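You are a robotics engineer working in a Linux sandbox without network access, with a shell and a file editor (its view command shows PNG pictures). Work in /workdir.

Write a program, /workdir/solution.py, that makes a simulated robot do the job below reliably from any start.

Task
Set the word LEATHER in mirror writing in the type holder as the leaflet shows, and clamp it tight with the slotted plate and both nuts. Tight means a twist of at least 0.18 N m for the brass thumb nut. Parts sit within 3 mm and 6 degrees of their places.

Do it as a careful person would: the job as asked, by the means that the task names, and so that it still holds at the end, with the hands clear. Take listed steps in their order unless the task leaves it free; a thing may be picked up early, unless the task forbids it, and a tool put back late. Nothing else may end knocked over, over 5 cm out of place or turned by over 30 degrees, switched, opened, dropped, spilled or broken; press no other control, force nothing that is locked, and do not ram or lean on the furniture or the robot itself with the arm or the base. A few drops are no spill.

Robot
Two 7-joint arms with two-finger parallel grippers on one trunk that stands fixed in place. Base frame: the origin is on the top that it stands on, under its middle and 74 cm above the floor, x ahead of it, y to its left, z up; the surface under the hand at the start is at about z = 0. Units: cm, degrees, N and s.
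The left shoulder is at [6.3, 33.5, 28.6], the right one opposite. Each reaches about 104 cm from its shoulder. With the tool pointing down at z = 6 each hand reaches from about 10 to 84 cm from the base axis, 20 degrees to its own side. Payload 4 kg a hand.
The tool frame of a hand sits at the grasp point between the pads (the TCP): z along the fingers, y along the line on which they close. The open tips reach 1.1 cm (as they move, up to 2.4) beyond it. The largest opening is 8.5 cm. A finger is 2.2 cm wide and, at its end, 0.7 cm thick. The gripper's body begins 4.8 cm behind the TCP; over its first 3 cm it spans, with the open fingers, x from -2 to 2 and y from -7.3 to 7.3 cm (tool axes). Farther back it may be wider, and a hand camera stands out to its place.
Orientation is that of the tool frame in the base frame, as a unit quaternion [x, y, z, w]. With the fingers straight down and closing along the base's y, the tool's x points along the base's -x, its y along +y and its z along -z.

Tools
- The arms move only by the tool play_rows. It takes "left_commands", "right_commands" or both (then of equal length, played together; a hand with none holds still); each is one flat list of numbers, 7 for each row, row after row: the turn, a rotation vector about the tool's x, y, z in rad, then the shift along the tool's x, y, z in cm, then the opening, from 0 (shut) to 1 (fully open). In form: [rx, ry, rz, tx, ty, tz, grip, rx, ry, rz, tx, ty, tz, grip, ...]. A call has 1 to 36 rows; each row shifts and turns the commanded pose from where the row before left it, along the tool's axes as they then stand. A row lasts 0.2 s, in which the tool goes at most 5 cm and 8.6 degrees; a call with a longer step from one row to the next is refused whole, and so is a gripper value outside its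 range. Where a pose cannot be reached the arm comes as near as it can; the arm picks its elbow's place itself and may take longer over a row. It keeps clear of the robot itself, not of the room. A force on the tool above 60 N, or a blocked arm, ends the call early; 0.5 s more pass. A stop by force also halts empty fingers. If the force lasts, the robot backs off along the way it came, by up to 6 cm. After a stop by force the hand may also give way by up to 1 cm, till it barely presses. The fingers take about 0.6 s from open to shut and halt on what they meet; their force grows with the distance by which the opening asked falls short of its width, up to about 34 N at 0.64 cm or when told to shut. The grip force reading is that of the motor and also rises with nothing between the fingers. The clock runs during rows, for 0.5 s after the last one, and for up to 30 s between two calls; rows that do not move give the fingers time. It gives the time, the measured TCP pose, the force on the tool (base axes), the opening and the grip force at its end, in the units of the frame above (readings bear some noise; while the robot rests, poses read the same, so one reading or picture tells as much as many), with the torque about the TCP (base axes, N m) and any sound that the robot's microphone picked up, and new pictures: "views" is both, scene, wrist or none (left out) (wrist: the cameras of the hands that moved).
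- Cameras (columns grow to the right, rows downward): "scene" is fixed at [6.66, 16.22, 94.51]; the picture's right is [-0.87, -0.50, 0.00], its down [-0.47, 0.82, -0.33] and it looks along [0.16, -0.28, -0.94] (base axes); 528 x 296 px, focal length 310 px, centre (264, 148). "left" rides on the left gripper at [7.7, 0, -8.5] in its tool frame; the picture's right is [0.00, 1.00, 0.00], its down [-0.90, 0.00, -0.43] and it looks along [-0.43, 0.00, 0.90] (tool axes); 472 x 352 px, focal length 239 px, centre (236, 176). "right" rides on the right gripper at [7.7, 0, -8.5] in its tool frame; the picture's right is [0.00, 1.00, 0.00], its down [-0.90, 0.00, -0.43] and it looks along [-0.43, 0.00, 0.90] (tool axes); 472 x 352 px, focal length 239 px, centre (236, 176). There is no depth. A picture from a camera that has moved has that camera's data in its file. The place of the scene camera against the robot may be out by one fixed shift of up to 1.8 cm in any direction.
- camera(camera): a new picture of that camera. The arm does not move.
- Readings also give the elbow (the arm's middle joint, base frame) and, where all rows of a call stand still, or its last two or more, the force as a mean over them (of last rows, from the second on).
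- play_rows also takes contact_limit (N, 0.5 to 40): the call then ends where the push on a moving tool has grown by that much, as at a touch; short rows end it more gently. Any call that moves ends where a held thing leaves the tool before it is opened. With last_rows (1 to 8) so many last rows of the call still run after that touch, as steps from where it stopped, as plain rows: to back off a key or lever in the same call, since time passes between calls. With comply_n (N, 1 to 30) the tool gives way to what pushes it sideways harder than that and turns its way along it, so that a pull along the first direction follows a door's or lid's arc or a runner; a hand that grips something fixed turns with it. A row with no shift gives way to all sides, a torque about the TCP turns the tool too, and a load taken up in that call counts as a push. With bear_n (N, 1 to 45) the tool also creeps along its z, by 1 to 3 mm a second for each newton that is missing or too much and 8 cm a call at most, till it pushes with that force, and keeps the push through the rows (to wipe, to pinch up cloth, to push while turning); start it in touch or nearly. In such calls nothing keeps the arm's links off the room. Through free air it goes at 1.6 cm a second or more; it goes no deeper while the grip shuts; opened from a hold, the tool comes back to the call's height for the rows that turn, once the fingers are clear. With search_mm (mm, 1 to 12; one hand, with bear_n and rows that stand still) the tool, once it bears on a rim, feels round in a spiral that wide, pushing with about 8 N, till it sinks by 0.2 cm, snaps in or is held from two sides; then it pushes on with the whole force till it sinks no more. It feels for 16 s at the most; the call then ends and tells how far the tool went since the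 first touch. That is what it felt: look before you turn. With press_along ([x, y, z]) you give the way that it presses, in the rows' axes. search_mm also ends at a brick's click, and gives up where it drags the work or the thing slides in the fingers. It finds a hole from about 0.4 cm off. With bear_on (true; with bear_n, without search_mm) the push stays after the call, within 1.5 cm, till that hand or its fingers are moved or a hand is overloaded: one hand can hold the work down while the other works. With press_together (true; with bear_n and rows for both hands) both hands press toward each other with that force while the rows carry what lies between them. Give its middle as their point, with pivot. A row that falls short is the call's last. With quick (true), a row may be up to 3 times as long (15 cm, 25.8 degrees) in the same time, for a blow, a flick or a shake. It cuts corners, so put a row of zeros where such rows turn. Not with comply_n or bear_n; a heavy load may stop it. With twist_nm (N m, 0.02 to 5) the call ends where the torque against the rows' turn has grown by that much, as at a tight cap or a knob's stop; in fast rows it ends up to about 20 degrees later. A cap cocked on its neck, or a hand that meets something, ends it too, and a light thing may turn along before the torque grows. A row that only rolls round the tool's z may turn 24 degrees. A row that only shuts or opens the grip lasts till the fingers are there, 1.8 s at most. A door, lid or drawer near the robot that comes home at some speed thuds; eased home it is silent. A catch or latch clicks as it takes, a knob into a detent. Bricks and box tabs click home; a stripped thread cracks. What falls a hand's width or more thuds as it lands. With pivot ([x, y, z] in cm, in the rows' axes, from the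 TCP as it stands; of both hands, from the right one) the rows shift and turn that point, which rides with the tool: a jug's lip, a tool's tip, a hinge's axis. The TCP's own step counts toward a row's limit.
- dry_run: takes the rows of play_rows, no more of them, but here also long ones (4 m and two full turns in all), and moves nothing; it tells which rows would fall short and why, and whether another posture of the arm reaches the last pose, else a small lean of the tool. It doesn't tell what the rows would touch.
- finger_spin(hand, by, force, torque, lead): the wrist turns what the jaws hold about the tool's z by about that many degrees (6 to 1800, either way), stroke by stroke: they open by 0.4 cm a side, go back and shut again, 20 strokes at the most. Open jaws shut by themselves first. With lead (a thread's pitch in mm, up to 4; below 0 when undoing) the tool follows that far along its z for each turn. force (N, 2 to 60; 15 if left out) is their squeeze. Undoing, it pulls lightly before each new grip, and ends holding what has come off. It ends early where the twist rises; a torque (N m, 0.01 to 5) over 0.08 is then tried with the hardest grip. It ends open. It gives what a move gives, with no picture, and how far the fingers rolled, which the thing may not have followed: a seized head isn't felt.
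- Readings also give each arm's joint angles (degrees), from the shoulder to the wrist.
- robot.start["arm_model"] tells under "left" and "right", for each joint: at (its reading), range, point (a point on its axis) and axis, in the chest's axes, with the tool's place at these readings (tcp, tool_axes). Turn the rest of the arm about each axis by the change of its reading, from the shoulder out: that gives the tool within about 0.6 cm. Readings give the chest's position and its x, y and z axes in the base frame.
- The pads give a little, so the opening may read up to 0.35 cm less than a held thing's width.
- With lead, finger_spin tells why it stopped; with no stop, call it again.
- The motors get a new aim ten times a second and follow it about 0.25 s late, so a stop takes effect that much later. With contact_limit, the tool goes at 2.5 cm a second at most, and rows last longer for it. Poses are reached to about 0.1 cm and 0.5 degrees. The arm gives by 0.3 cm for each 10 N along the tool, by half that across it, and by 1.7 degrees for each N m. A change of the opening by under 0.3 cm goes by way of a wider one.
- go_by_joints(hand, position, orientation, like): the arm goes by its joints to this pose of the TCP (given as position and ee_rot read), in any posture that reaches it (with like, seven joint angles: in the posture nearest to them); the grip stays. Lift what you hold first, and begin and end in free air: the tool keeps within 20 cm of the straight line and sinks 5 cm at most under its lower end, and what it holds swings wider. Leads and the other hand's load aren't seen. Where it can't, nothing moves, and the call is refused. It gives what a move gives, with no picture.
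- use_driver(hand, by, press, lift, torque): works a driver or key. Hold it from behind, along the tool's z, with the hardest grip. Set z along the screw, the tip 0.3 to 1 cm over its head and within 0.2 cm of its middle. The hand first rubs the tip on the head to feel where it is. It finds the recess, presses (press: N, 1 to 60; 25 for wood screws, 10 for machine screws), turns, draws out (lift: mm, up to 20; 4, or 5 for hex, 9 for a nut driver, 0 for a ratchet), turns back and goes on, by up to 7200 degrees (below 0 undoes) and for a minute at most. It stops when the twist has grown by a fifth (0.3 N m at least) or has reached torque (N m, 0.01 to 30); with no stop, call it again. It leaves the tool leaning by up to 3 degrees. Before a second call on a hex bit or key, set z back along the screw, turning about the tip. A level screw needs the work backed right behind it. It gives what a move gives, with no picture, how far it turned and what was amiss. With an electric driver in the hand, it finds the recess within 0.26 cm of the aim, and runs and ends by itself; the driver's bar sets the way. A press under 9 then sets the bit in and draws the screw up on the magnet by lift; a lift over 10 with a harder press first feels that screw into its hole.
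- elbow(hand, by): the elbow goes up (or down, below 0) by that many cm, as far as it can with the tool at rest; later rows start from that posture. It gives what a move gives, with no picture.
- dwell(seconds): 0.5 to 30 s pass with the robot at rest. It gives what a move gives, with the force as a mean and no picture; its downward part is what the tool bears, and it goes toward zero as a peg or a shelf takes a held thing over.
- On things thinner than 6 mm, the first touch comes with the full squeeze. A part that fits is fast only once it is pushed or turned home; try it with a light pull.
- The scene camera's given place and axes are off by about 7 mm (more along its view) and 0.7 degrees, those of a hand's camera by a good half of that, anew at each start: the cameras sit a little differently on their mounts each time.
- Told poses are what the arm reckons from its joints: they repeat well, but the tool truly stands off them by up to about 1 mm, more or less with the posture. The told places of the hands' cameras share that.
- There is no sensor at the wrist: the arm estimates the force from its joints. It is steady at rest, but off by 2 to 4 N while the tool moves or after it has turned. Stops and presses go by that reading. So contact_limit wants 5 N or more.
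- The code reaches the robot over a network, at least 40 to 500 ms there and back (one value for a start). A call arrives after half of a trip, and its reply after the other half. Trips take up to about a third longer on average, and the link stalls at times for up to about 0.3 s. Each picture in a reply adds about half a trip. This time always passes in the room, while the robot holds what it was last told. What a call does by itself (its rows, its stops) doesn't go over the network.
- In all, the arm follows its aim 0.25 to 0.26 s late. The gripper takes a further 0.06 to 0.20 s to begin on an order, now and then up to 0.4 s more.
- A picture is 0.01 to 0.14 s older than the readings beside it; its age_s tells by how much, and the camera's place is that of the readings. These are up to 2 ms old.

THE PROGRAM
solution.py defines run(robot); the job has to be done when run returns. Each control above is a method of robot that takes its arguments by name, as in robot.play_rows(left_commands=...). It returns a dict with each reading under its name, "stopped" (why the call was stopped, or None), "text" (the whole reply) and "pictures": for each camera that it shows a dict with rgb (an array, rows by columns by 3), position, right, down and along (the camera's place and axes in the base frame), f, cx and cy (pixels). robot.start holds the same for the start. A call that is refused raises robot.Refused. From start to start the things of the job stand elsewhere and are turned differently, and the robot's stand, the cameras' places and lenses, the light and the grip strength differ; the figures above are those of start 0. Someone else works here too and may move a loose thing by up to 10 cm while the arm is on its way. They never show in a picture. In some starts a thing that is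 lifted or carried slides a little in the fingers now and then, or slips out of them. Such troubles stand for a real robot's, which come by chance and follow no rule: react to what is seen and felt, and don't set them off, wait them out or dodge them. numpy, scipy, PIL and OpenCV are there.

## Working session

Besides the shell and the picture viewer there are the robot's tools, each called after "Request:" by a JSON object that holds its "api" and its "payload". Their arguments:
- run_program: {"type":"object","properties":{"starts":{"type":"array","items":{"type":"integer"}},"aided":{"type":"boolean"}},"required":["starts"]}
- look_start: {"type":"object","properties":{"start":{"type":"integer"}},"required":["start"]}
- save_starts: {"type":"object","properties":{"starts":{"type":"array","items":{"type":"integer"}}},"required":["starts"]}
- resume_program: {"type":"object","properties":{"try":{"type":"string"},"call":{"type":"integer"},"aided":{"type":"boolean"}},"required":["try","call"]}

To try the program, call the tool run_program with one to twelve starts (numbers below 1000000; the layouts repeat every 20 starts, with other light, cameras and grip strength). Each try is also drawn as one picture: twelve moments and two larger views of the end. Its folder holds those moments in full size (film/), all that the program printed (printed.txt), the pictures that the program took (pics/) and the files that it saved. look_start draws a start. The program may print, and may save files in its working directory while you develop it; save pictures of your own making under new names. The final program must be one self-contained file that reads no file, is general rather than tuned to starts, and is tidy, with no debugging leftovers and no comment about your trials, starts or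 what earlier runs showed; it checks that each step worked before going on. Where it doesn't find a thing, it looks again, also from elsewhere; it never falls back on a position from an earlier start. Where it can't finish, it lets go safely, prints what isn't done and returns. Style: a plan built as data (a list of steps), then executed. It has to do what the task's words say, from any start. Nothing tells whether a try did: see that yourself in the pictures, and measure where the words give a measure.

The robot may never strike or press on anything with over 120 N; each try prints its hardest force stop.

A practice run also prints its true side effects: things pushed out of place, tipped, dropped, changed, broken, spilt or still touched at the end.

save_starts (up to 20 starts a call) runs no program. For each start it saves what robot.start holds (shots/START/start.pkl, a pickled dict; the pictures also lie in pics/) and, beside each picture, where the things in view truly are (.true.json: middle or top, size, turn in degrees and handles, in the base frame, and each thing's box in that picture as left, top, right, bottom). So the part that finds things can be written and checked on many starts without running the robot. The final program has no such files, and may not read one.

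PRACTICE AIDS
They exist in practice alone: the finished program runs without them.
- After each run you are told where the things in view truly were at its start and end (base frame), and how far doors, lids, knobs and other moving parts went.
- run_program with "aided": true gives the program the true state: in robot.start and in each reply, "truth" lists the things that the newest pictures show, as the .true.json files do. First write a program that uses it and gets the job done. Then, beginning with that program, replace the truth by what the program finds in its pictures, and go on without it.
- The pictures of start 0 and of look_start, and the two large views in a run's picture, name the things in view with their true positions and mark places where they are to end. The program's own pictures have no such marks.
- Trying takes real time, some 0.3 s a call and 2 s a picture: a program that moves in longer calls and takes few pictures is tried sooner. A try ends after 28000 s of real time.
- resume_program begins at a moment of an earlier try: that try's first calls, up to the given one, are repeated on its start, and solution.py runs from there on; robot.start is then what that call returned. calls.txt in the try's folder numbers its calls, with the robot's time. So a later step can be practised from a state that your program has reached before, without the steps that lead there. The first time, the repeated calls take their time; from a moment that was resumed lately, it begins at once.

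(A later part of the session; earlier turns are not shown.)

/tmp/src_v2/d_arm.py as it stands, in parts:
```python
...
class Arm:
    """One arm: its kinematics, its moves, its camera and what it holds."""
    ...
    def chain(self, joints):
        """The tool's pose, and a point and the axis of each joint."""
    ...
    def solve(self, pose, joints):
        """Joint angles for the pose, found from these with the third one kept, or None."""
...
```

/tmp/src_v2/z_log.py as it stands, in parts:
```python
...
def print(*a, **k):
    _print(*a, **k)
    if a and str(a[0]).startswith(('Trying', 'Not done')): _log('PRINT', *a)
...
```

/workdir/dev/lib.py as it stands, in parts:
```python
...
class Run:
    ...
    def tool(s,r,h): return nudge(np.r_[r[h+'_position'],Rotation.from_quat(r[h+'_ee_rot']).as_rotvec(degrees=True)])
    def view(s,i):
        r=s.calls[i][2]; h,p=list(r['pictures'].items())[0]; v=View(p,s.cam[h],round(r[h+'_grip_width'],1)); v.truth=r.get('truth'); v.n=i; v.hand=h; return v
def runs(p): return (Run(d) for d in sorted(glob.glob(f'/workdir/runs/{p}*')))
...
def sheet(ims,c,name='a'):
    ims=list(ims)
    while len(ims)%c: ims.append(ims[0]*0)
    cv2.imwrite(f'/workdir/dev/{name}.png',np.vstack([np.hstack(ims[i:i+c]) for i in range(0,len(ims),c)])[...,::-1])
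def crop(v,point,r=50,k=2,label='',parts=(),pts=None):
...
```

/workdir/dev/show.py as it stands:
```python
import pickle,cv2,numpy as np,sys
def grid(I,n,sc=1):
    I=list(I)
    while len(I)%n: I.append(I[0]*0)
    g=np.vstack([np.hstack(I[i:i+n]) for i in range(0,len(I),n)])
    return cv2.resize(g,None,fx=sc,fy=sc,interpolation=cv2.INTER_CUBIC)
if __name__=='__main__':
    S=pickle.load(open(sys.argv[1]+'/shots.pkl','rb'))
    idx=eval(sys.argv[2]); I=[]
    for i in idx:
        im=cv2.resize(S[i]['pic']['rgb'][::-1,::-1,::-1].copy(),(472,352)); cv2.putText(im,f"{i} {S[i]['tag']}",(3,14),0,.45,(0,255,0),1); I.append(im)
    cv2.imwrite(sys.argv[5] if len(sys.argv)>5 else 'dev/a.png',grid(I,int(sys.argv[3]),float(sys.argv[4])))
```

View /workdir/dev/a.png

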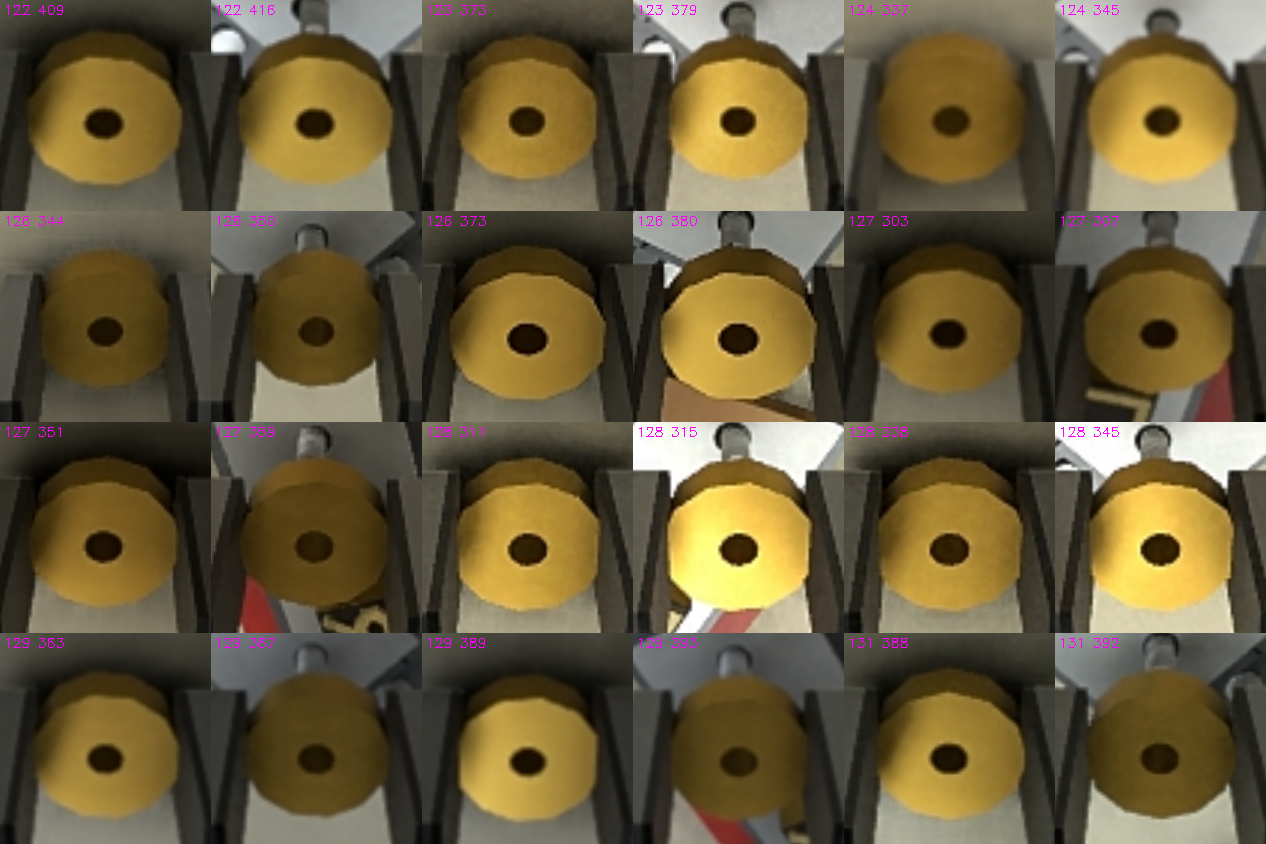

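```bash
cd /workdir/dev; awk '/STEP set the R/{f=1} /STEP lay/{f=0} f' ../runs/015_start137/log.txt | grep -vE "settled|route|holder" | cut -c1-230 | head -90
```

```text
258 STEP set the R type t 585.60
262 examine  R<33.20 -10.09 -0.18 y-127.5> -> R<33.18 -10.19 0.00 y-127.3> (0.3s)
262 plan_move  R<33.18 -10.19 0.00 y-127.3> Seat(R -4.29) -> [right Grasp(<-0.50 0.00 4.07 y0.0v> w1.8 o3.4 c1.04) <-4.29 0.00 1.60 y0.0> True] (0.1s)
262 > pick  R<33.18 -10.19 0.00 y-127.3> Grasp(<-0.50 0.00 4.07 y0.0v> w1.8 o3.4 c1.04)
265     truth r typ[33.3, -10.1, 1.4]-127.0/0
268    truth r typ[33.3, -10.1, 1.4]-127.0/0
269 load V268 R<0.46 0.02 4.10 y0.0v> at <33.20 -10.17 -0.04 y-126.6> moved 0.06
270 > insert  Seat(R -4.29) <-4.29 0.00 1.60 y0.0>
272  go_by_joints {'hand': 'right', 'position': [24.963662799806652, 8.856691234242515, 7.903280582309572], 'orientation': [0.7078011566915154, -0.7064117230647949, -4.2011032761551704e-06, -9.226660112152002e-06], 'like': [65.453
273  TROUBLE insert the R slipped out of the fingers
273 PRINT Trying to set the R type: the R slipped out of the fingers
279    truth l typ[20.0, 0.0, 3.0]-90.0/0 e typ[20.0, 1.2, 3.0]-90.0/0
280 stock [plate<17.36 22.32 1.05 y9.0 t0.1> V<28.87 0.10 0.38 y-90.1> M<34.37 6.78 0.34 y-89.9> nut<9.04 -14.14 -0.01 y0.0> ?<32.19 1.21 0.70 y0.0> nut<30.10 -14.88 0.03 y0.0> ?<24.18 5.55 0.00 y0.0>]
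281    truth r typ[24.1, 5.7, 0.8]-136.0/90
284 in_seat  Seat(L 4.53) [V281 V283] -> L<4.51 -0.02 1.64 y0.3> (0.1s)
284 in_seat  Seat(E 3.27) [V281 V283] -> E<3.26 -0.00 1.61 y0.3> (0.1s)
284 in_seat  Seat(A 1.76) [V281 V283] -> A<1.76 0.04 1.61 y0.2> (0.1s)
284 in_seat  Seat(T 0.20) [V281 V283] -> T<0.22 -0.03 1.61 y-0.1> (0.1s)
284 in_seat  Seat(H -1.31) [V281 V283] -> H<-1.33 0.04 1.62 y-0.0> (0.1s)
284 in_seat  Seat(E -2.77) [V281 V283] -> E<-2.85 0.05 1.60 y0.2> (0.1s)
287     truth a typ[20.0, 2.7, 3.0]-90.0/0 t typ[20.0, 4.3, 3.0]-90.0/0 h typ[20.0, 5.8, 3.0]90.0/0
295     truth v typ[28.8, 0.1, 2.0]-90.0/0
296  fit_fallen [V285 V287 V289 V291 V293 V295] [24.2, 5.5, 1.1] [R plate nut nut] -> R<25.40 5.43 0.82 y-111.4 t87.8> (0.5s)
296 examine  ?<24.18 5.55 0.00 y0.0> -> R<25.40 5.43 0.82 y-111.4 t87.8> (1.6s)
296  TROUBLE plan_move there is no way to take hold of the R
296 PRINT Trying to set the R type: there is no way to take hold of the R
299     truth a typ[20.0, 2.7, 3.0]-90.0/0 t typ[20.0, 4.3, 3.0]-90.0/0
305     truth v typ[28.8, 0.1, 2.0]-90.0/0
306  fit_fallen [V297 V299 V301 V303 V305] [24.1, 5.5, 1.1] [R plate nut nut] -> R<25.42 5.39 0.91 y-108.1 t88.4> (0.5s)
306 examine  R<25.40 5.43 0.82 y-111.4 t87.8> -> R<25.42 5.39 0.91 y-108.1 t88.4> (1.3s)
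306  TROUBLE plan_move there is no way to take hold of the R
306 PRINT Trying to set the R type: there is no way to take hold of the R
309     truth a typ[20.0, 2.7, 3.0]-90.0/0 t typ[20.0, 4.3, 3.0]-90.0/0
315     truth v typ[28.8, 0.1, 2.0]-90.0/0
316  fit_fallen [V307 V309 V311 V313 V315] [24.1, 5.5, 1.1] [R plate nut nut] -> R<25.44 5.39 1.01 y-101.2 t89.3> (0.4s)
316 examine  R<25.42 5.39 0.91 y-108.1 t88.4> -> R<25.44 5.39 1.01 y-101.2 t89.3> (1.2s)
316  TROUBLE plan_move there is no way to take hold of the R
316 PRINT Trying to set the R type: there is no way to take hold of the R
319     truth a typ[20.0, 2.7, 3.0]-90.0/0 t typ[20.0, 4.3, 3.0]-90.0/0
327     truth v typ[28.8, 0.1, 2.0]-90.0/0
328  fit_fallen [V317 V319 V321 V323 V325 V327] [24.2, 5.5, 1.1] [R plate nut nut] -> R<25.43 5.23 1.25 y-101.9 t97.4> (0.5s)
328 examine  R<25.44 5.39 1.01 y-101.2 t89.3> -> R<25.43 5.23 1.25 y-101.9 t97.4> (1.5s)
328 plan_move  R<25.43 5.23 1.25 y-101.9 t97.4> Seat(R -4.29) -> [right Grasp(<-0.00 2.28 0.75 y0.0 t90.0> w1.5 o3.1 c1.45) <37.60 -21.92 1.27 y-101.9 t98.0> False] (1.0s)
328 > pick  R<25.43 5.23 1.25 y-101.9 t97.4> Grasp(<-0.00 2.28 0.75 y0.0 t90.0> w1.5 o3.1 c1.45)
331     truth r typ[24.1, 5.7, 0.8]-136.0/90
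334  TROUBLE pick the fingers did not close on the R
334 PRINT Trying to set the R type: the fingers did not close on the R
345     truth type [31.5, 4.5, 0.5]-90.0/0
350  fit_fallen [V339 V341 V343 V345 V347 V349] [24.2, 4.5, 1.3] [R plate nut nut] -> R<22.95 4.76 0.36 y-43.5 t74.5> (0.6s)
350 examine  R<25.43 5.23 1.25 y-101.9 t97.4> -> R<22.95 4.76 0.36 y-43.5 t74.5> (1.5s)
350 plan_move  R<22.95 4.76 0.36 y-43.5 t74.5> Seat(R -4.29) -> [right Grasp(<-2.27 0.00 3.47 y180.0 t35.0v> w1.8 o3.4 c2.66) <36.00 -21.58 0.00 y-56.4> False] (2.6s)
350 > pick  R<22.95 4.76 0.36 y-43.5 t74.5> Grasp(<-2.27 0.00 3.47 y180.0 t35.0v> w1.8 o3.4 c2.66)
353     truth r typ[24.0, 4.6, 0.8]161.0/90
356  TROUBLE pick the fingers did not close on the R
356 PRINT Trying to set the R type: the fingers did not close on the R
372  fit_fallen [V361 V363 V365 V367 V369 V371] [24.3, 4.5, 1.2] [R plate nut nut] -> R<22.95 4.86 0.37 y18.5 t74.2> (0.6s)
372 examine  R<22.95 4.76 0.36 y-43.5 t74.5> -> R<22.95 4.86 0.37 y18.5 t74.2> (1.6s)
372 plan_move  R<22.95 4.86 0.37 y18.5 t74.2> Seat(R -4.29) -> [right Grasp(<-2.30 0.00 3.27 y180.0 t55.0v> w1.8 o3.4 c2.02) <36.00 -21.58 0.00 y-172.8> False] (0.6s)
372 > pick  R<22.95 4.86 0.37 y18.5 t74.2> Grasp(<-2.30 0.00 3.27 y180.0 t55.0v> w1.8 o3.4 c2.02)
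375     truth r typ[24.0, 4.7, 0.8]162.0/90
378  TROUBLE pick the fingers did not close on the R
378 PRINT Trying to set the R type: the fingers did not close on the R
389     truth type [31.5, 4.5, 0.5]-90.0/0
394  fit_fallen [V383 V385 V387 V389 V391 V393] [24.3, 4.5, 1.2] [R plate nut nut] -> nut<24.20 4.44 0.25 y12.4 t6.8> (0.6s)
394 examine  R<22.95 4.86 0.37 y18.5 t74.2> -> nut<24.20 4.44 0.25 y12.4 t6.8> (2.1s)
394 plan_move  nut<24.20 4.44 0.25 y12.4 t6.8> Seat(R -4.29) -> [right Grasp(<-0.00 -0.00 2.74 y165.0v> w2.5 o4.1 c1.65) <36.00 -21.58 0.00 y-27.9> False] (1.6s)
394 > pick  nut<24.20 4.44 0.25 y12.4 t6.8> Grasp(<-0.00 -0.00 2.74 y165.0v> w2.5 o4.1 c1.65)
397     truth r typ[24.0, 4.7, 0.8]161.0/90
401 > set_down  <36.00 -21.58 0.00 y-27.9>
406  play_rows {'contact_limit': 6} [36.1, -21.6, 3.0] [-0.6, 0.2, -1.5] 2.48 [stopped in row 8 (right hand): the force on the tool changed by as muc]
421  fit_fallen [V412 V414 V416 V418 V420] [35.7, -21.3, 0.9] [R plate nut nut] -> R<36.50 -22.39 0.74 y-127.4 t91.5> (0.4s)
421 examine  nut<36.00 -21.58 0.00 y-27.9> -> R<36.50 -22.39 0.74 y-127.4 t91.5> (1.2s)
421 plan_move  R<36.50 -22.39 0.74 y-127.4 t91.5> Seat(R -4.29) -> [right Grasp(<-2.30 0.00 3.27 y0.0 t55.0v> w1.8 o3.4 c2.02) <25.98 -11.60 0.00 y107.9> False] (1.4s)
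421 > pick  R<36.50 -22.39 0.74 y-127.4 t91.5> Grasp(<-2.30 0.00 3.27 y0.0 t55.0v> w1.8 o3.4 c2.02)
424     truth r typ[35.7, -21.2, 0.8]128.0/90
428 > set_down  <25.98 -11.60 0.00 y107.9>
429  REFUSED go_by_joints {'hand': 'right', 'position': [26.68956275592226, -13.788135618543045, 16.266064252876856], 'orientation': [0.5217234711023127, 0.7173512653341299, 0.2715920485553502, -0.37342943240455123], 'like': [-28.
432  play_rows {} [26.7, -13.8, 15.8] [1.2, 4.3, -3.3] 1.80 [the right upper arm leant on something, up to 49 N hardest press of base, trunk or arm so far: 45 N stops so far: 1 stopped in row 7 (right hand): the arm was blocked (u
433  TROUBLE set_down the right arm did not get where it was sent: stopped in row 7 (right hand): the arm was blocked (upper arm on something outside); the commanded pose is now the measured one
433 PRINT Trying to set the R type: the right arm did not get where it was sent: stopped in row 7 (right hand): the arm was blocked (upper arm on something outside); the commanded pose is now the measured one
433 > set_down  <31.92 18.41 0.00 y68.7>
433  REFUSED go_by_joints {'hand': 'right', 'position': [24.842644864919084, -7.57386919615146, 9.920584172702696], 'orientation': [0.7272060895283833, 0.686020748110209, 0.014045255660288613, 0.018696719193039616], 'like': [55.59
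434  REFUSED go_by_joints {'hand': 'right', 'position': [24.842644864919084, -7.57386919615146, 10.920584172702698], 'orientation': [0.7272060895283833, 0.686020748110209, 0.014045255660288613, 0.018696719193039616], 'like': [55.5
435  REFUSED go_by_joints {'hand': 'right', 'position': [24.842644864919084, -7.57386919615146, 13.420584172702698], 'orientation': [0.7272060895283833, 0.686020748110209, 0.014045255660288613, 0.018696719193039616], 'like': [55.5
437  REFUSED go_by_joints {'hand': 'right', 'position': [24.842644864919084, -7.57386919615146, 17.420584172702696], 'orientation': [0.7272060895283833, 0.686020748110209, 0.014045255660288613, 0.018696719193039616], 'like': [55.5
441  go_by_joints {'hand': 'right', 'position': [24.110822015995904, 2.256490257428865, 43.267890600835266], 'orientation': [0.7324987297064269, 0.5004319437528273, 0.381181560120896, -0.2602193284020962], 'like': [52.153634605394
442  TROUBLE set_down the right arm did not get where it was sent: stopped (right hand): the arm was blocked (upper arm on something outside); the commanded pose is now the measured one
442 PRINT Trying to set the R type: the right arm did not get where it was sent: stopped (right hand): the arm was blocked (upper arm on something outside); the commanded pose is now the measured one
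442 > set_down  <33.91 24.42 0.00 y63.4>
442  REFUSED go_by_joints {'hand': 'right', 'position': [27.911135537489095, 6.34866133145195, 33.26607224373527], 'orientation': [0.7545007241485835, 0.46638819237651147, 0.3927669658461387, -0.24278554695667406], 'like': [28.799
```

```bash
cd /workdir/dev; python slips.py 015 | cut -c1-250
```

```text
5_start122 grab 9 call 255 go_b dt 8.7 at [21.93  6.12  7.37] lifted 3.7 -> (260, 'R', [18.6, 3.4, 0.8], 27.0, 90)
5_start122 grabs 15
5_start123 grab 6 call 189 go_b dt 5.7 at [31.29 12.1   9.05] lifted 5.5 -> (194, 'E', [33.4, 20.8, 0.7], 71.0, 90)
5_start123 grabs 12
5_start124 grabs 11
5_start126 grabs 13
5_start127 grabs 12
5_start128 grabs 24
5_start129 grab 4 call 118 go_b dt 4.6 at [21.7   4.63  7.32] lifted 3.8 -> (123, 'T', [19.0, 6.5, 1.1], -154.0, 99)
5_start129 grabs 13
5_start131 grab 2 call 52 play dt 4.1 at [36.   21.13  7.36] lifted 3.8 -> (57, 'L', [36.0, 22.4, 0.6], 87.0, 90)
5_start131 grab 7 call 191 go_b dt 7.8 at [35.52 -2.88  7.38] lifted 3.9 -> (196, 'T', [35.9, -5.5, 1.4], -27.0, 0)
5_start131 grabs 15
5_start132 grab 5 call 140 go_b dt 8.9 at [22.92  4.76  7.37] lifted 3.8 -> (145, 'A', [23.2, 0.4, 1.4], -95.0, 0)
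5_start132 grab 17 call 465 play dt 2.6 at [ 28.87 -20.93   4.75] lifted 2.1 -> (471, 'nut', [28.9, -20.2, 0.6], 83.0, 0)
5_start132 grabs 18
5_start133 grab 10 call 344 play dt 2.9 at [ 29.   -13.88   4.73] lifted 2.1 -> (371, 'nut', [29.2, -14.2, 0.6], -170.0, 0)
5_start133 grab 11 call 365 play dt 3.7 at [ 29.01 -13.84   4.73] lifted 2.0 -> (371, 'nut', [29.2, -14.2, 0.6], -170.0, 0)
5_start133 grabs 12
5_start137 grab 3 call 90 play dt 4.4 at [32.44 20.88  7.36] lifted 3.8 -> (114, 'E', [20.0, 1.6, 6.9], -89.0, 0)
5_start137 grab 9 call 272 go_b dt 20.2 at [25.25  6.36  8.29] lifted 4.2 -> (277, 'R', [24.1, 5.7, 0.8], -136.0, 90)
5_start137 grabs 18
5_start138 grabs 14
```

```bash
cd /workdir/dev; grep -h REFUSED ../runs/015*/log.txt | sed -E 's/([0-9]\.[0-9]{2})[0-9]+/\1/g' | cut -c1-420 | head -12; grep -c REFUSED ../runs/015*/log.txt | tr '\n' ' '; python - <<'E'
from lib import *
r=Run('015_start137'); ims=[]
for ids,c in ((range(285,297,2),(24.1,5.7,.8)),(range(361,373,2),(24,4.7,.8))):
    V=[r.view(i) for i in ids]
    ims+=[crop(v,c,35,3,v.n) for v in V]
    for v in V:
        v.rgb=np.dstack([v.brass*255]*3).astype(np.float32); ims.append(crop(v,c,35,3))
sheet(ims,6)
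E
```

```text
 49  REFUSED go_by_joints {'hand': 'left', 'position': [33.30, -15.79, 9.36], 'orientation': [0.82, -0.33, 0.42, 0.17], 'like': [55.08, 48.52, -25.0, 129.51, 141.65, 61.18, -158.73]} it found no way there; nothing moved
 50  REFUSED go_by_joints {'hand': 'left', 'position': [33.30, -15.79, 11.86], 'orientation': [0.82, -0.33, 0.42, 0.17], 'like': [55.08, 43.86, -25.0, 129.54, 139.10, 57.15, -156.74]} it found no way there; nothing moved
 52  REFUSED go_by_joints {'hand': 'left', 'position': [33.30, -15.79, 15.86], 'orientation': [0.82, -0.33, 0.42, 0.17], 'like': [54.89, 36.56, -25.0, 128.85, 134.25, 50.43, -152.29]} it found no way there; nothing moved
 55  REFUSED go_by_joints {'hand': 'left', 'position': [40.29, -21.80, 11.86], 'orientation': [0.82, -0.33, 0.42, 0.17], 'like': [66.19, 43.80, 0.0, 115.14, -31.01, -36.04, 13.05]} it found no way there; nothing moved
148  REFUSED go_by_joints {'hand': 'left', 'position': [22.08, -8.22, 9.68], 'orientation': [0.92, 0.29, 0.22, -0.07], 'like': [84.43, 41.65, 0.0, 94.76, 26.71, 60.80, -136.95]} it found no way there; nothing moved
150  REFUSED go_by_joints {'hand': 'left', 'position': [22.08, -8.22, 12.18], 'orientation': [0.92, 0.29, 0.22, -0.07], 'like': [84.43, 39.25, 0.0, 93.68, 25.90, 63.92, -135.21]} it found no way there; nothing moved
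152  REFUSED go_by_joints {'hand': 'left', 'position': [22.08, -8.22, 16.18], 'orientation': [0.92, 0.29, 0.22, -0.07], 'like': [84.43, 35.74, 0.0, 91.40, 24.82, 69.15, -132.50]} it found no way there; nothing moved
154  REFUSED go_by_joints {'hand': 'left', 'position': [22.08, -8.22, 23.18], 'orientation': [0.92, 0.29, 0.22, -0.07], 'like': [84.42, 30.71, 0.0, 85.74, 23.56, 78.91, -127.95]} it found no way there; nothing moved
156  REFUSED go_by_joints {'hand': 'left', 'position': [22.08, -8.22, 33.18], 'orientation': [0.92, 0.29, 0.22, -0.07], 'like': [84.42, 26.36, 0.0, 73.76, 23.15, 93.91, -121.48]} it found no way there; nothing moved
157  REFUSED go_by_joints {'hand': 'left', 'position': [31.09, -14.20, 6.98], 'orientation': [0.92, 0.29, 0.22, -0.07], 'like': [75.98, 51.57, 0.0, 78.35, 28.05, 63.72, -127.40]} it found no way there; nothing moved
158  REFUSED go_by_joints {'hand': 'left', 'position': [31.09, -14.20, 8.68], 'orientation': [0.92, 0.29, 0.22, -0.07], 'like': [75.98, 50.09, 0.0, 77.83, 27.60, 65.49, -126.37]} it found no way there; nothing moved
159  REFUSED go_by_joints {'hand': 'left', 'position': [31.09, -14.20, 9.68], 'orientation': [0.92, 0.29, 0.22, -0.07], 'like': [75.98, 49.24, 0.0, 77.47, 27.36, 66.56, -125.76]} it found no way there; nothing moved
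../runs/015_start122/log.txt:0 ../runs/015_start123/log.txt:0 ../runs/015_start124/log.txt:4 ../runs/015_start126/log.txt:0 ../runs/015_start127/log.txt:0 ../runs/015_start128/log.txt:0 ../runs/015_start129/log.txt:10 ../runs/015_start131/log.txt:5 ../runs/015_start132/log.txt:0 ../runs/015_start133/log.txt:0 ../runs/015_start137/log.txt:6 ../runs/015_start138/log.txt:0 
```

View /workdir/dev/a.png

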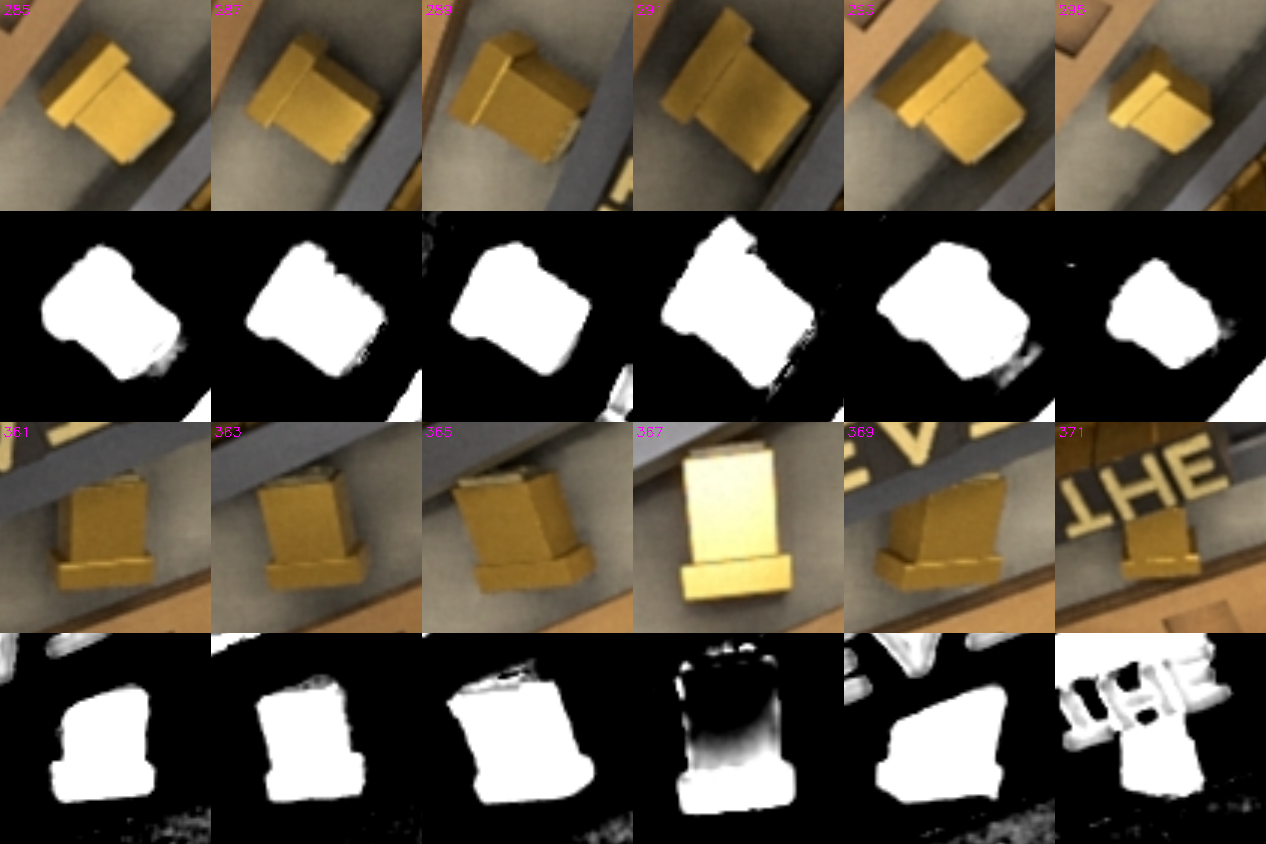

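```bash
cd /workdir/dev; python - <<'E'
from lib import *
class R: pass
ok=[];drift=[]
for r in runs('015'):
    rb=R(); rb.start=r.start; arms={h:Arm(rb,h) for h in('left','right')}; last=r.start
    for i,(n,k,rep) in enumerate(r.calls):
        if n=='go_by_joints':
            a=arms[k['hand']]; q0=np.array(last[a.hand+'_joint angles']); q1=np.array(k['like'])
            P=np.array([a.chain(q)[0][:3,3] for q in np.linspace(q0,q1,15)]); Lq=np.linspace(P[0],P[-1],60)
            dev=norm(P[:,None]-Lq,axis=2).min(1).max(); sink=min(P[0,2],P[-1,2])-P[:,2].min()
            if isinstance(rep,str): print(r.name,i,'dev %.1f sink %.1f'%(dev,sink),q0.round(),q1.round())
            else:
                ok.append((dev,sink,abs(np.array(rep[a.hand+'_joint angles'])-q1).max(),r.name,i,rep['time']-last['time'],abs(q1-q0).max()))
        elif n=='play_rows' and isinstance(rep,dict):
            h='left' if 'left_commands' in k else 'right'; a=arms[h]
            q=a.solve(r.tool(rep,h),last[h+'_joint angles'])
            if q is not None: drift.append((norm(a.chain(q)[1][3]-a.chain(np.array(rep[h+'_joint angles']))[1][3]),r.name,i,h))
        if isinstance(rep,dict): last=rep
print('max dev ok',sorted(ok)[-5:]); print('posture off',sorted(ok,key=itemgetter(2))[-14:]); print('drift',sorted(drift)[-12:]); print(arms['left'].limits)
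E
awk '/STEP set the H/{f=1} /STEP set the E/{f=0} f' ../runs/015_start132/log.txt | grep -vE "route|holder" | cut -c1-200 | head -30;  grep -B4 -A6 "TROUBLE.*no clear way" ../runs/015_start138/log.txt | cut -c1-200
```

```text
124 49 dev 13.1 sink 1.3 [ 53.  21.   1. 120.  -7.  26. -33.] [  55.   49.  -25.  130.  142.   61. -159.]
124 50 dev 11.7 sink 3.0 [ 53.  21.   1. 120.  -7.  26. -33.] [  55.   44.  -25.  130.  139.   57. -157.]
124 52 dev 10.7 sink 2.5 [ 54.  16.   2. 117.  -6.  34. -34.] [  55.   37.  -25.  129.  134.   50. -152.]
124 55 dev 17.4 sink 3.6 [  69.   23.   -5.  126.  127.   32. -148.] [ 66.  44.   0. 115. -31. -36.  13.]
129 148 dev 1.8 sink 1.5 [ 46.  43. -28. 101.  16.  71. 163.] [  84.   42.    0.   95.   27.   61. -137.]
129 150 dev 1.8 sink 1.5 [ 46.  41. -29. 100.  14.  74. 164.] [  84.   39.    0.   94.   26.   64. -135.]
129 152 dev 1.8 sink 1.6 [ 44.  37. -30.  98.  13.  80. 164.] [  84.   36.    0.   91.   25.   69. -133.]
129 154 dev 1.8 sink 1.5 [ 44.  31. -31.  93.  10.  91. 167.] [  84.   31.    0.   86.   24.   79. -128.]
129 156 dev 1.8 sink 1.6 [ 42.  26. -33.  81.   8. 107. 168.] [  84.   26.    0.   74.   23.   94. -121.]
129 157 dev 0.6 sink 0.0 [ 42.  26. -33.  81.   8. 107. 168.] [  76.   52.    0.   78.   28.   64. -127.]
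129 158 dev 0.7 sink 0.0 [ 42.  26. -33.  81.   8. 107. 168.] [  76.   50.    0.   78.   28.   65. -126.]
129 159 dev 0.8 sink 0.0 [ 42.  26. -33.  81.   8. 107. 168.] [  76.   49.    0.   77.   27.   67. -126.]
129 160 dev 1.0 sink 0.0 [ 42.  26. -33.  81.   8. 107. 168.] [  76.   47.    0.   76.   27.   69. -124.]
129 161 dev 1.2 sink 0.0 [ 42.  26. -33.  81.   8. 107. 168.] [  76.   44.    0.   74.   26.   74. -122.]
131 78 dev 1.7 sink 1.4 [-12.  32.   1. 127. -47.  44. -36.] [-43.  50. -25. 131. -51.  40. 164.]
131 80 dev 1.7 sink 1.4 [-12.  31.   1. 127. -46.  45. -38.] [-43.  48. -25. 131. -51.  41. 163.]
131 82 dev 1.6 sink 1.4 [-11.  27.   2. 126. -43.  49. -42.] [-43.  44. -25. 131. -49.  45. 159.]
131 84 dev 0.8 sink 0.6 [-10.  21.   4. 123. -39.  56. -49.] [-24.  33.   0. 131. -56.  63. 164.]
131 86 dev 0.8 sink 0.6 [ -8.  13.   5. 118. -34.  67. -58.] [-24.  22.   0. 128. -51.  72. 151.]
137 429 dev 13.1 sink 5.3 [ 54.  25.  -3. 121.  40.  60.  45.] [-29.  34. -25. 135. -49.  51. 157.]
137 433 dev 8.9 sink 1.2 [ -7.  32.   4. 136. -56.  63. 170.] [ 56.  21.   0. 128.   5.  30.  27.]
137 434 dev 8.6 sink 1.5 [ -7.  32.   4. 136. -56.  63. 170.] [ 56.  19.   0. 128.   5.  32.  27.]
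137 435 dev 8.0 sink 2.3 [ -7.  32.   4. 136. -56.  63. 170.] [ 56.  16.   0. 126.   4.  37.  28.]
137 437 dev 6.9 sink 2.6 [ -6.  31.   4. 136. -56.  64. 168.] [ 56.  11.   0. 122.   3.  46.  29.]
137 442 dev 12.9 sink 0.0 [ 54. -10.  -0. 104. -14.  61.  34.] [ 29.  -7. -25. 134.  75. -10. -71.]
max dev ok [(np.float64(15.243610037889418), np.float64(0.0), np.float64(0.9), '126', 363, 4.600000000000023, np.float64(71.50030387051969)), (np.float64(16.04214069898188), np.float64(1.6532890353052139), np.float64(1.098927505260241), '124', 63, 8.0, np.float64(134.79892750526025)), (np.float64(16.911067638063976), np.float64(0.0), np.float64(3.2), '138', 270, 7.899999999999977, np.float64(141.53724877249897)), (np.float64(16.971272398403517), np.float64(0.0), np.float64(0.2), '127', 293, 4.7999999999999545, np.float64(78.63651777281119)), (np.float64(17.69308090696594), np.float64(0.0), np.float64(0.6), '137', 536, 4.5, np.float64(78.15552468703831))]
posture off [(np.float64(0.09892204787172036), np.float64(0.0), np.float64(6.269682013671229), '128', 676, 2.5, np.float64(17.369682013671223)), (np.float64(2.127126577511211), np.float64(0.0), np.float64(6.5), '127', 10, 3.5, np.float64(27.0703318958858)), (np.float64(0.5820417100621779), np.float64(0.0), np.float64(6.5), '138', 12, 5.299999999999997, np.float64(88.54203733426777)), (np.float64(0.03482315088883493), np.float64(0.0), np.float64(7.238274194579418), '128', 677, 2.099999999999909, np.float64(7.138274194579424)), (np.float64(1.2758472396601106), np.float64(0.0), np.float64(7.4), '138', 268, 3.7999999999999545, np.float64(56.33415116519487)), (np.float64(0.4838153784950337), np.float64(0.0), np.float64(9.187429643111045), '133', 280, 2.0, np.float64(25.587429643111044)), (np.float64(0.4945125931542388), np.float64(0.0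), np.float64(19.14262283396146), '123', 189, 1.2000000000000455, np.float64(19.842622833961464)), (np.float64(4.65127190317804), np.float64(0.0), np.float64(19.391757977736205), '138', 348, 5.100000000000023, np.float64(91.4917579777362)), (np.float64(0.827373884429246), np.float64(0.0), np.float64(22.603227330323534), '129', 318, 4.100000000000023, np.float64(72.90322733032353)), (np.float64(0.8247306613864005), np.float64(0.26602523871287076), np.float64(31.100041846935916), '137', 444, 2.1000000000000227, np.float64(46.70004184693592)), (np.float64(0.3078142140463041), np.float64(0.0), np.float64(31.514430236763516), '122', 255, 4.7999999999999545, np.float64(114.01443023676353)), (np.float64(2.594017325991828), np.float64(1.4123071492775878), np.float64(33.457535007614105), '137', 441, 3.0, np.float64(70.0575350076141)), (np.float64(0.4643957443243502), np.float64(0.0), np.float64(36.03470783292947), '137', 272, 7.2999999999999545, np.float64(168.53470783292946)), (np.float64(0.29765051273091836), np.float64(0.0), np.float64(41.64833144012262), '131', 191, 3.6999999999999886, np.float64(96.94833144012262))]
drift [(np.float64(3.139401838761367), '126', 386, 'left'), (np.float64(3.1480442196534604), '131', 441, 'left'), (np.float64(3.149442917330428), '123', 385, 'left'), (np.float64(3.184871157332939), '132', 496, 'left'), (np.float64(3.1924052169869888), '131', 453, 'left'), (np.float64(3.1970235495480868), '132', 508, 'left'), (np.float64(5.121641206534967), '133', 437, 'right'), (np.float64(5.303468527580497), '124', 57, 'left'), (np.float64(5.539204278176681), '131', 90, 'left'), (np.float64(5.575841789489065), '131', 91, 'left'), (np.float64(6.085080832487012), '123', 242, 'left'), (np.float64(8.963836258744976), '133', 439, 'right')]
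[[-175.  175.]
 [-126.  126.]
 [-175.  175.]
 [   2.  145.]
 [-175.  175.]
 [-117.  117.]
 [-175.  175.]]
230 STEP set the H type t 454.50
234  settled  [V231 V233] H<32.61 16.37 0.00 y-61.4> -> H<32.62 16.31 0.00 y-55.9> (0.1s)
234  settled  [V231 V233] H<32.75 16.11 -0.23 y124.6> -> H<32.62 16.32 0.00 y124.2> (0.1s)
234 examine  H<32.61 16.37 0.00 y-61.4> -> H<32.62 16.32 0.00 y124.2> (0.4s)
234 plan_move  H<32.62 16.32 0.00 y124.2> Seat(H -1.31) -> [right Grasp(<-0.00 -0.35 3.57 y90.0v> w1.6 o3.2 c0.96) <35.93 18.34 0.00 y84.2> False] (0.4s)
234 > pick  H<32.62 16.32 0.00 y124.2> Grasp(<-0.00 -0.35 3.57 y90.0v> w1.6 o3.2 c0.96)
237     truth h typ[32.5, 16.4, 1.6]121.0/12
238  TROUBLE pick the H is no longer where it was
238 PRINT Trying to set the H type: the H is no longer where it was
244  settled  [V241 V243] H<32.62 16.32 0.00 y124.2> -> H<32.66 16.25 0.00 y121.0> (0.1s)
244  settled  [V243 V241] H<32.92 16.22 -0.39 y123.3> -> H<32.66 16.26 0.00 y121.1> (0.1s)
244 examine  H<32.62 16.32 0.00 y124.2> -> H<32.66 16.26 0.00 y121.1> (0.5s)
244 plan_move  H<32.66 16.26 0.00 y121.1> Seat(H -1.31) -> [right Grasp(<-0.00 -0.35 3.57 y90.0v> w1.6 o3.2 c1.04) <35.93 18.34 0.00 y81.1> False] (0.4s)
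244 > pick  H<32.66 16.26 0.00 y121.1> Grasp(<-0.00 -0.35 3.57 y90.0v> w1.6 o3.2 c1.04)
247     truth h typ[32.5, 16.4, 1.6]121.0/12
248  TROUBLE pick the H is no longer where it was
248 PRINT Trying to set the H type: the H is no longer where it was
254  settled  [V251 V253] H<32.66 16.26 0.00 y121.1> -> H<32.64 16.25 0.00 y121.9> (0.1s)
254  settled  [V253 V251] H<32.89 16.22 -0.33 y-55.9> -> H<32.64 16.25 0.00 y-58.2> (0.1s)
254 examine  H<32.66 16.26 0.00 y121.1> -> H<32.64 16.25 0.00 y-58.2> (0.5s)
254 plan_move  H<32.64 16.25 0.00 y-58.2> Seat(H -1.31) -> [right Grasp(<-0.00 0.35 3.57 y90.0v> w1.6 o3.2 c1.05) <35.93 18.34 0.00 y-58.2> False] (0.4s)
254 > pick  H<32.64 16.25 0.00 y-58.2> Grasp(<-0.00 0.35 3.57 y90.0v> w1.6 o3.2 c1.05)
257     truth h typ[32.5, 16.4, 1.6]121.0/12
261 > set_down  <35.93 18.34 0.00 y-58.2>
273  settled  [V270 V272] H<35.93 18.34 0.00 y-58.2> -> H<35.78 18.22 0.00 y-57.8> (0.1s)
273  settled  [V270 V272] H<35.77 18.21 -0.08 y122.2> -> H<35.77 18.22 0.00 y122.2> (0.1s)
273 examine  H<35.93 18.34 0.00 y-58.2> -> H<35.77 18.22 0.00 y122.2> (0.4s)
273 plan_move  H<35.77 18.22 0.00 y122.2> Seat(H -1.31) -> [right Grasp(<0.45 0.00 3.57 y0.0v> w1.8 o3.4 c0.85) <-1.31 0.00 1.60 y180.0> True] (0.1s)
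273 > pick  H<35.77 18.22 0.00 y122.2> Grasp(<0.45 0.00 3.57 y0.0v> w1.8 o3.4 c0.85)
276     truth h typ[35.9, 18.3, 1.4]122.0/0
262  holder [V259 V261] <20.12 4.49 0.01 y-90.0>
262  settled  [V259 V261] E<20.12 7.26 1.61 y-90.0> -> E<20.08 7.21 1.58 y-90.3> (0.1s)
262 in_seat  Seat(E -2.77) [V259 V261] -> E<-2.72 -0.04 1.57 y-0.3> (0.1s)
262 STEP set the R type t 572.00
269  TROUBLE examine the left arm has no clear way
269 PRINT Trying to set the R type: the left arm has no clear way
275  settled  [V271 V274] R<6.76 7.76 -0.24 y-37.9> -> R<6.73 7.66 0.00 y-38.2> (0.1s)
275 examine  R<6.35 7.78 -0.28 y-38.0> -> R<6.73 7.66 0.00 y-38.2> (0.7s)
275 plan_move  R<6.73 7.66 0.00 y-38.2> Seat(R -4.29) -> [right Grasp(<-0.00 0.00 3.58 y90.0v> w1.5 o3.1 c0.63) <12.11 4.51 0.00 y-18.2> False] (0.7s)
275 > pick  R<6.73 7.66 0.00 y-38.2> Grasp(<-0.00 0.00 3.58 y90.0v> w1.5 o3.1 c0.63)
278     truth r typ[6.6, 7.7, 1.4]-38.0/0
```

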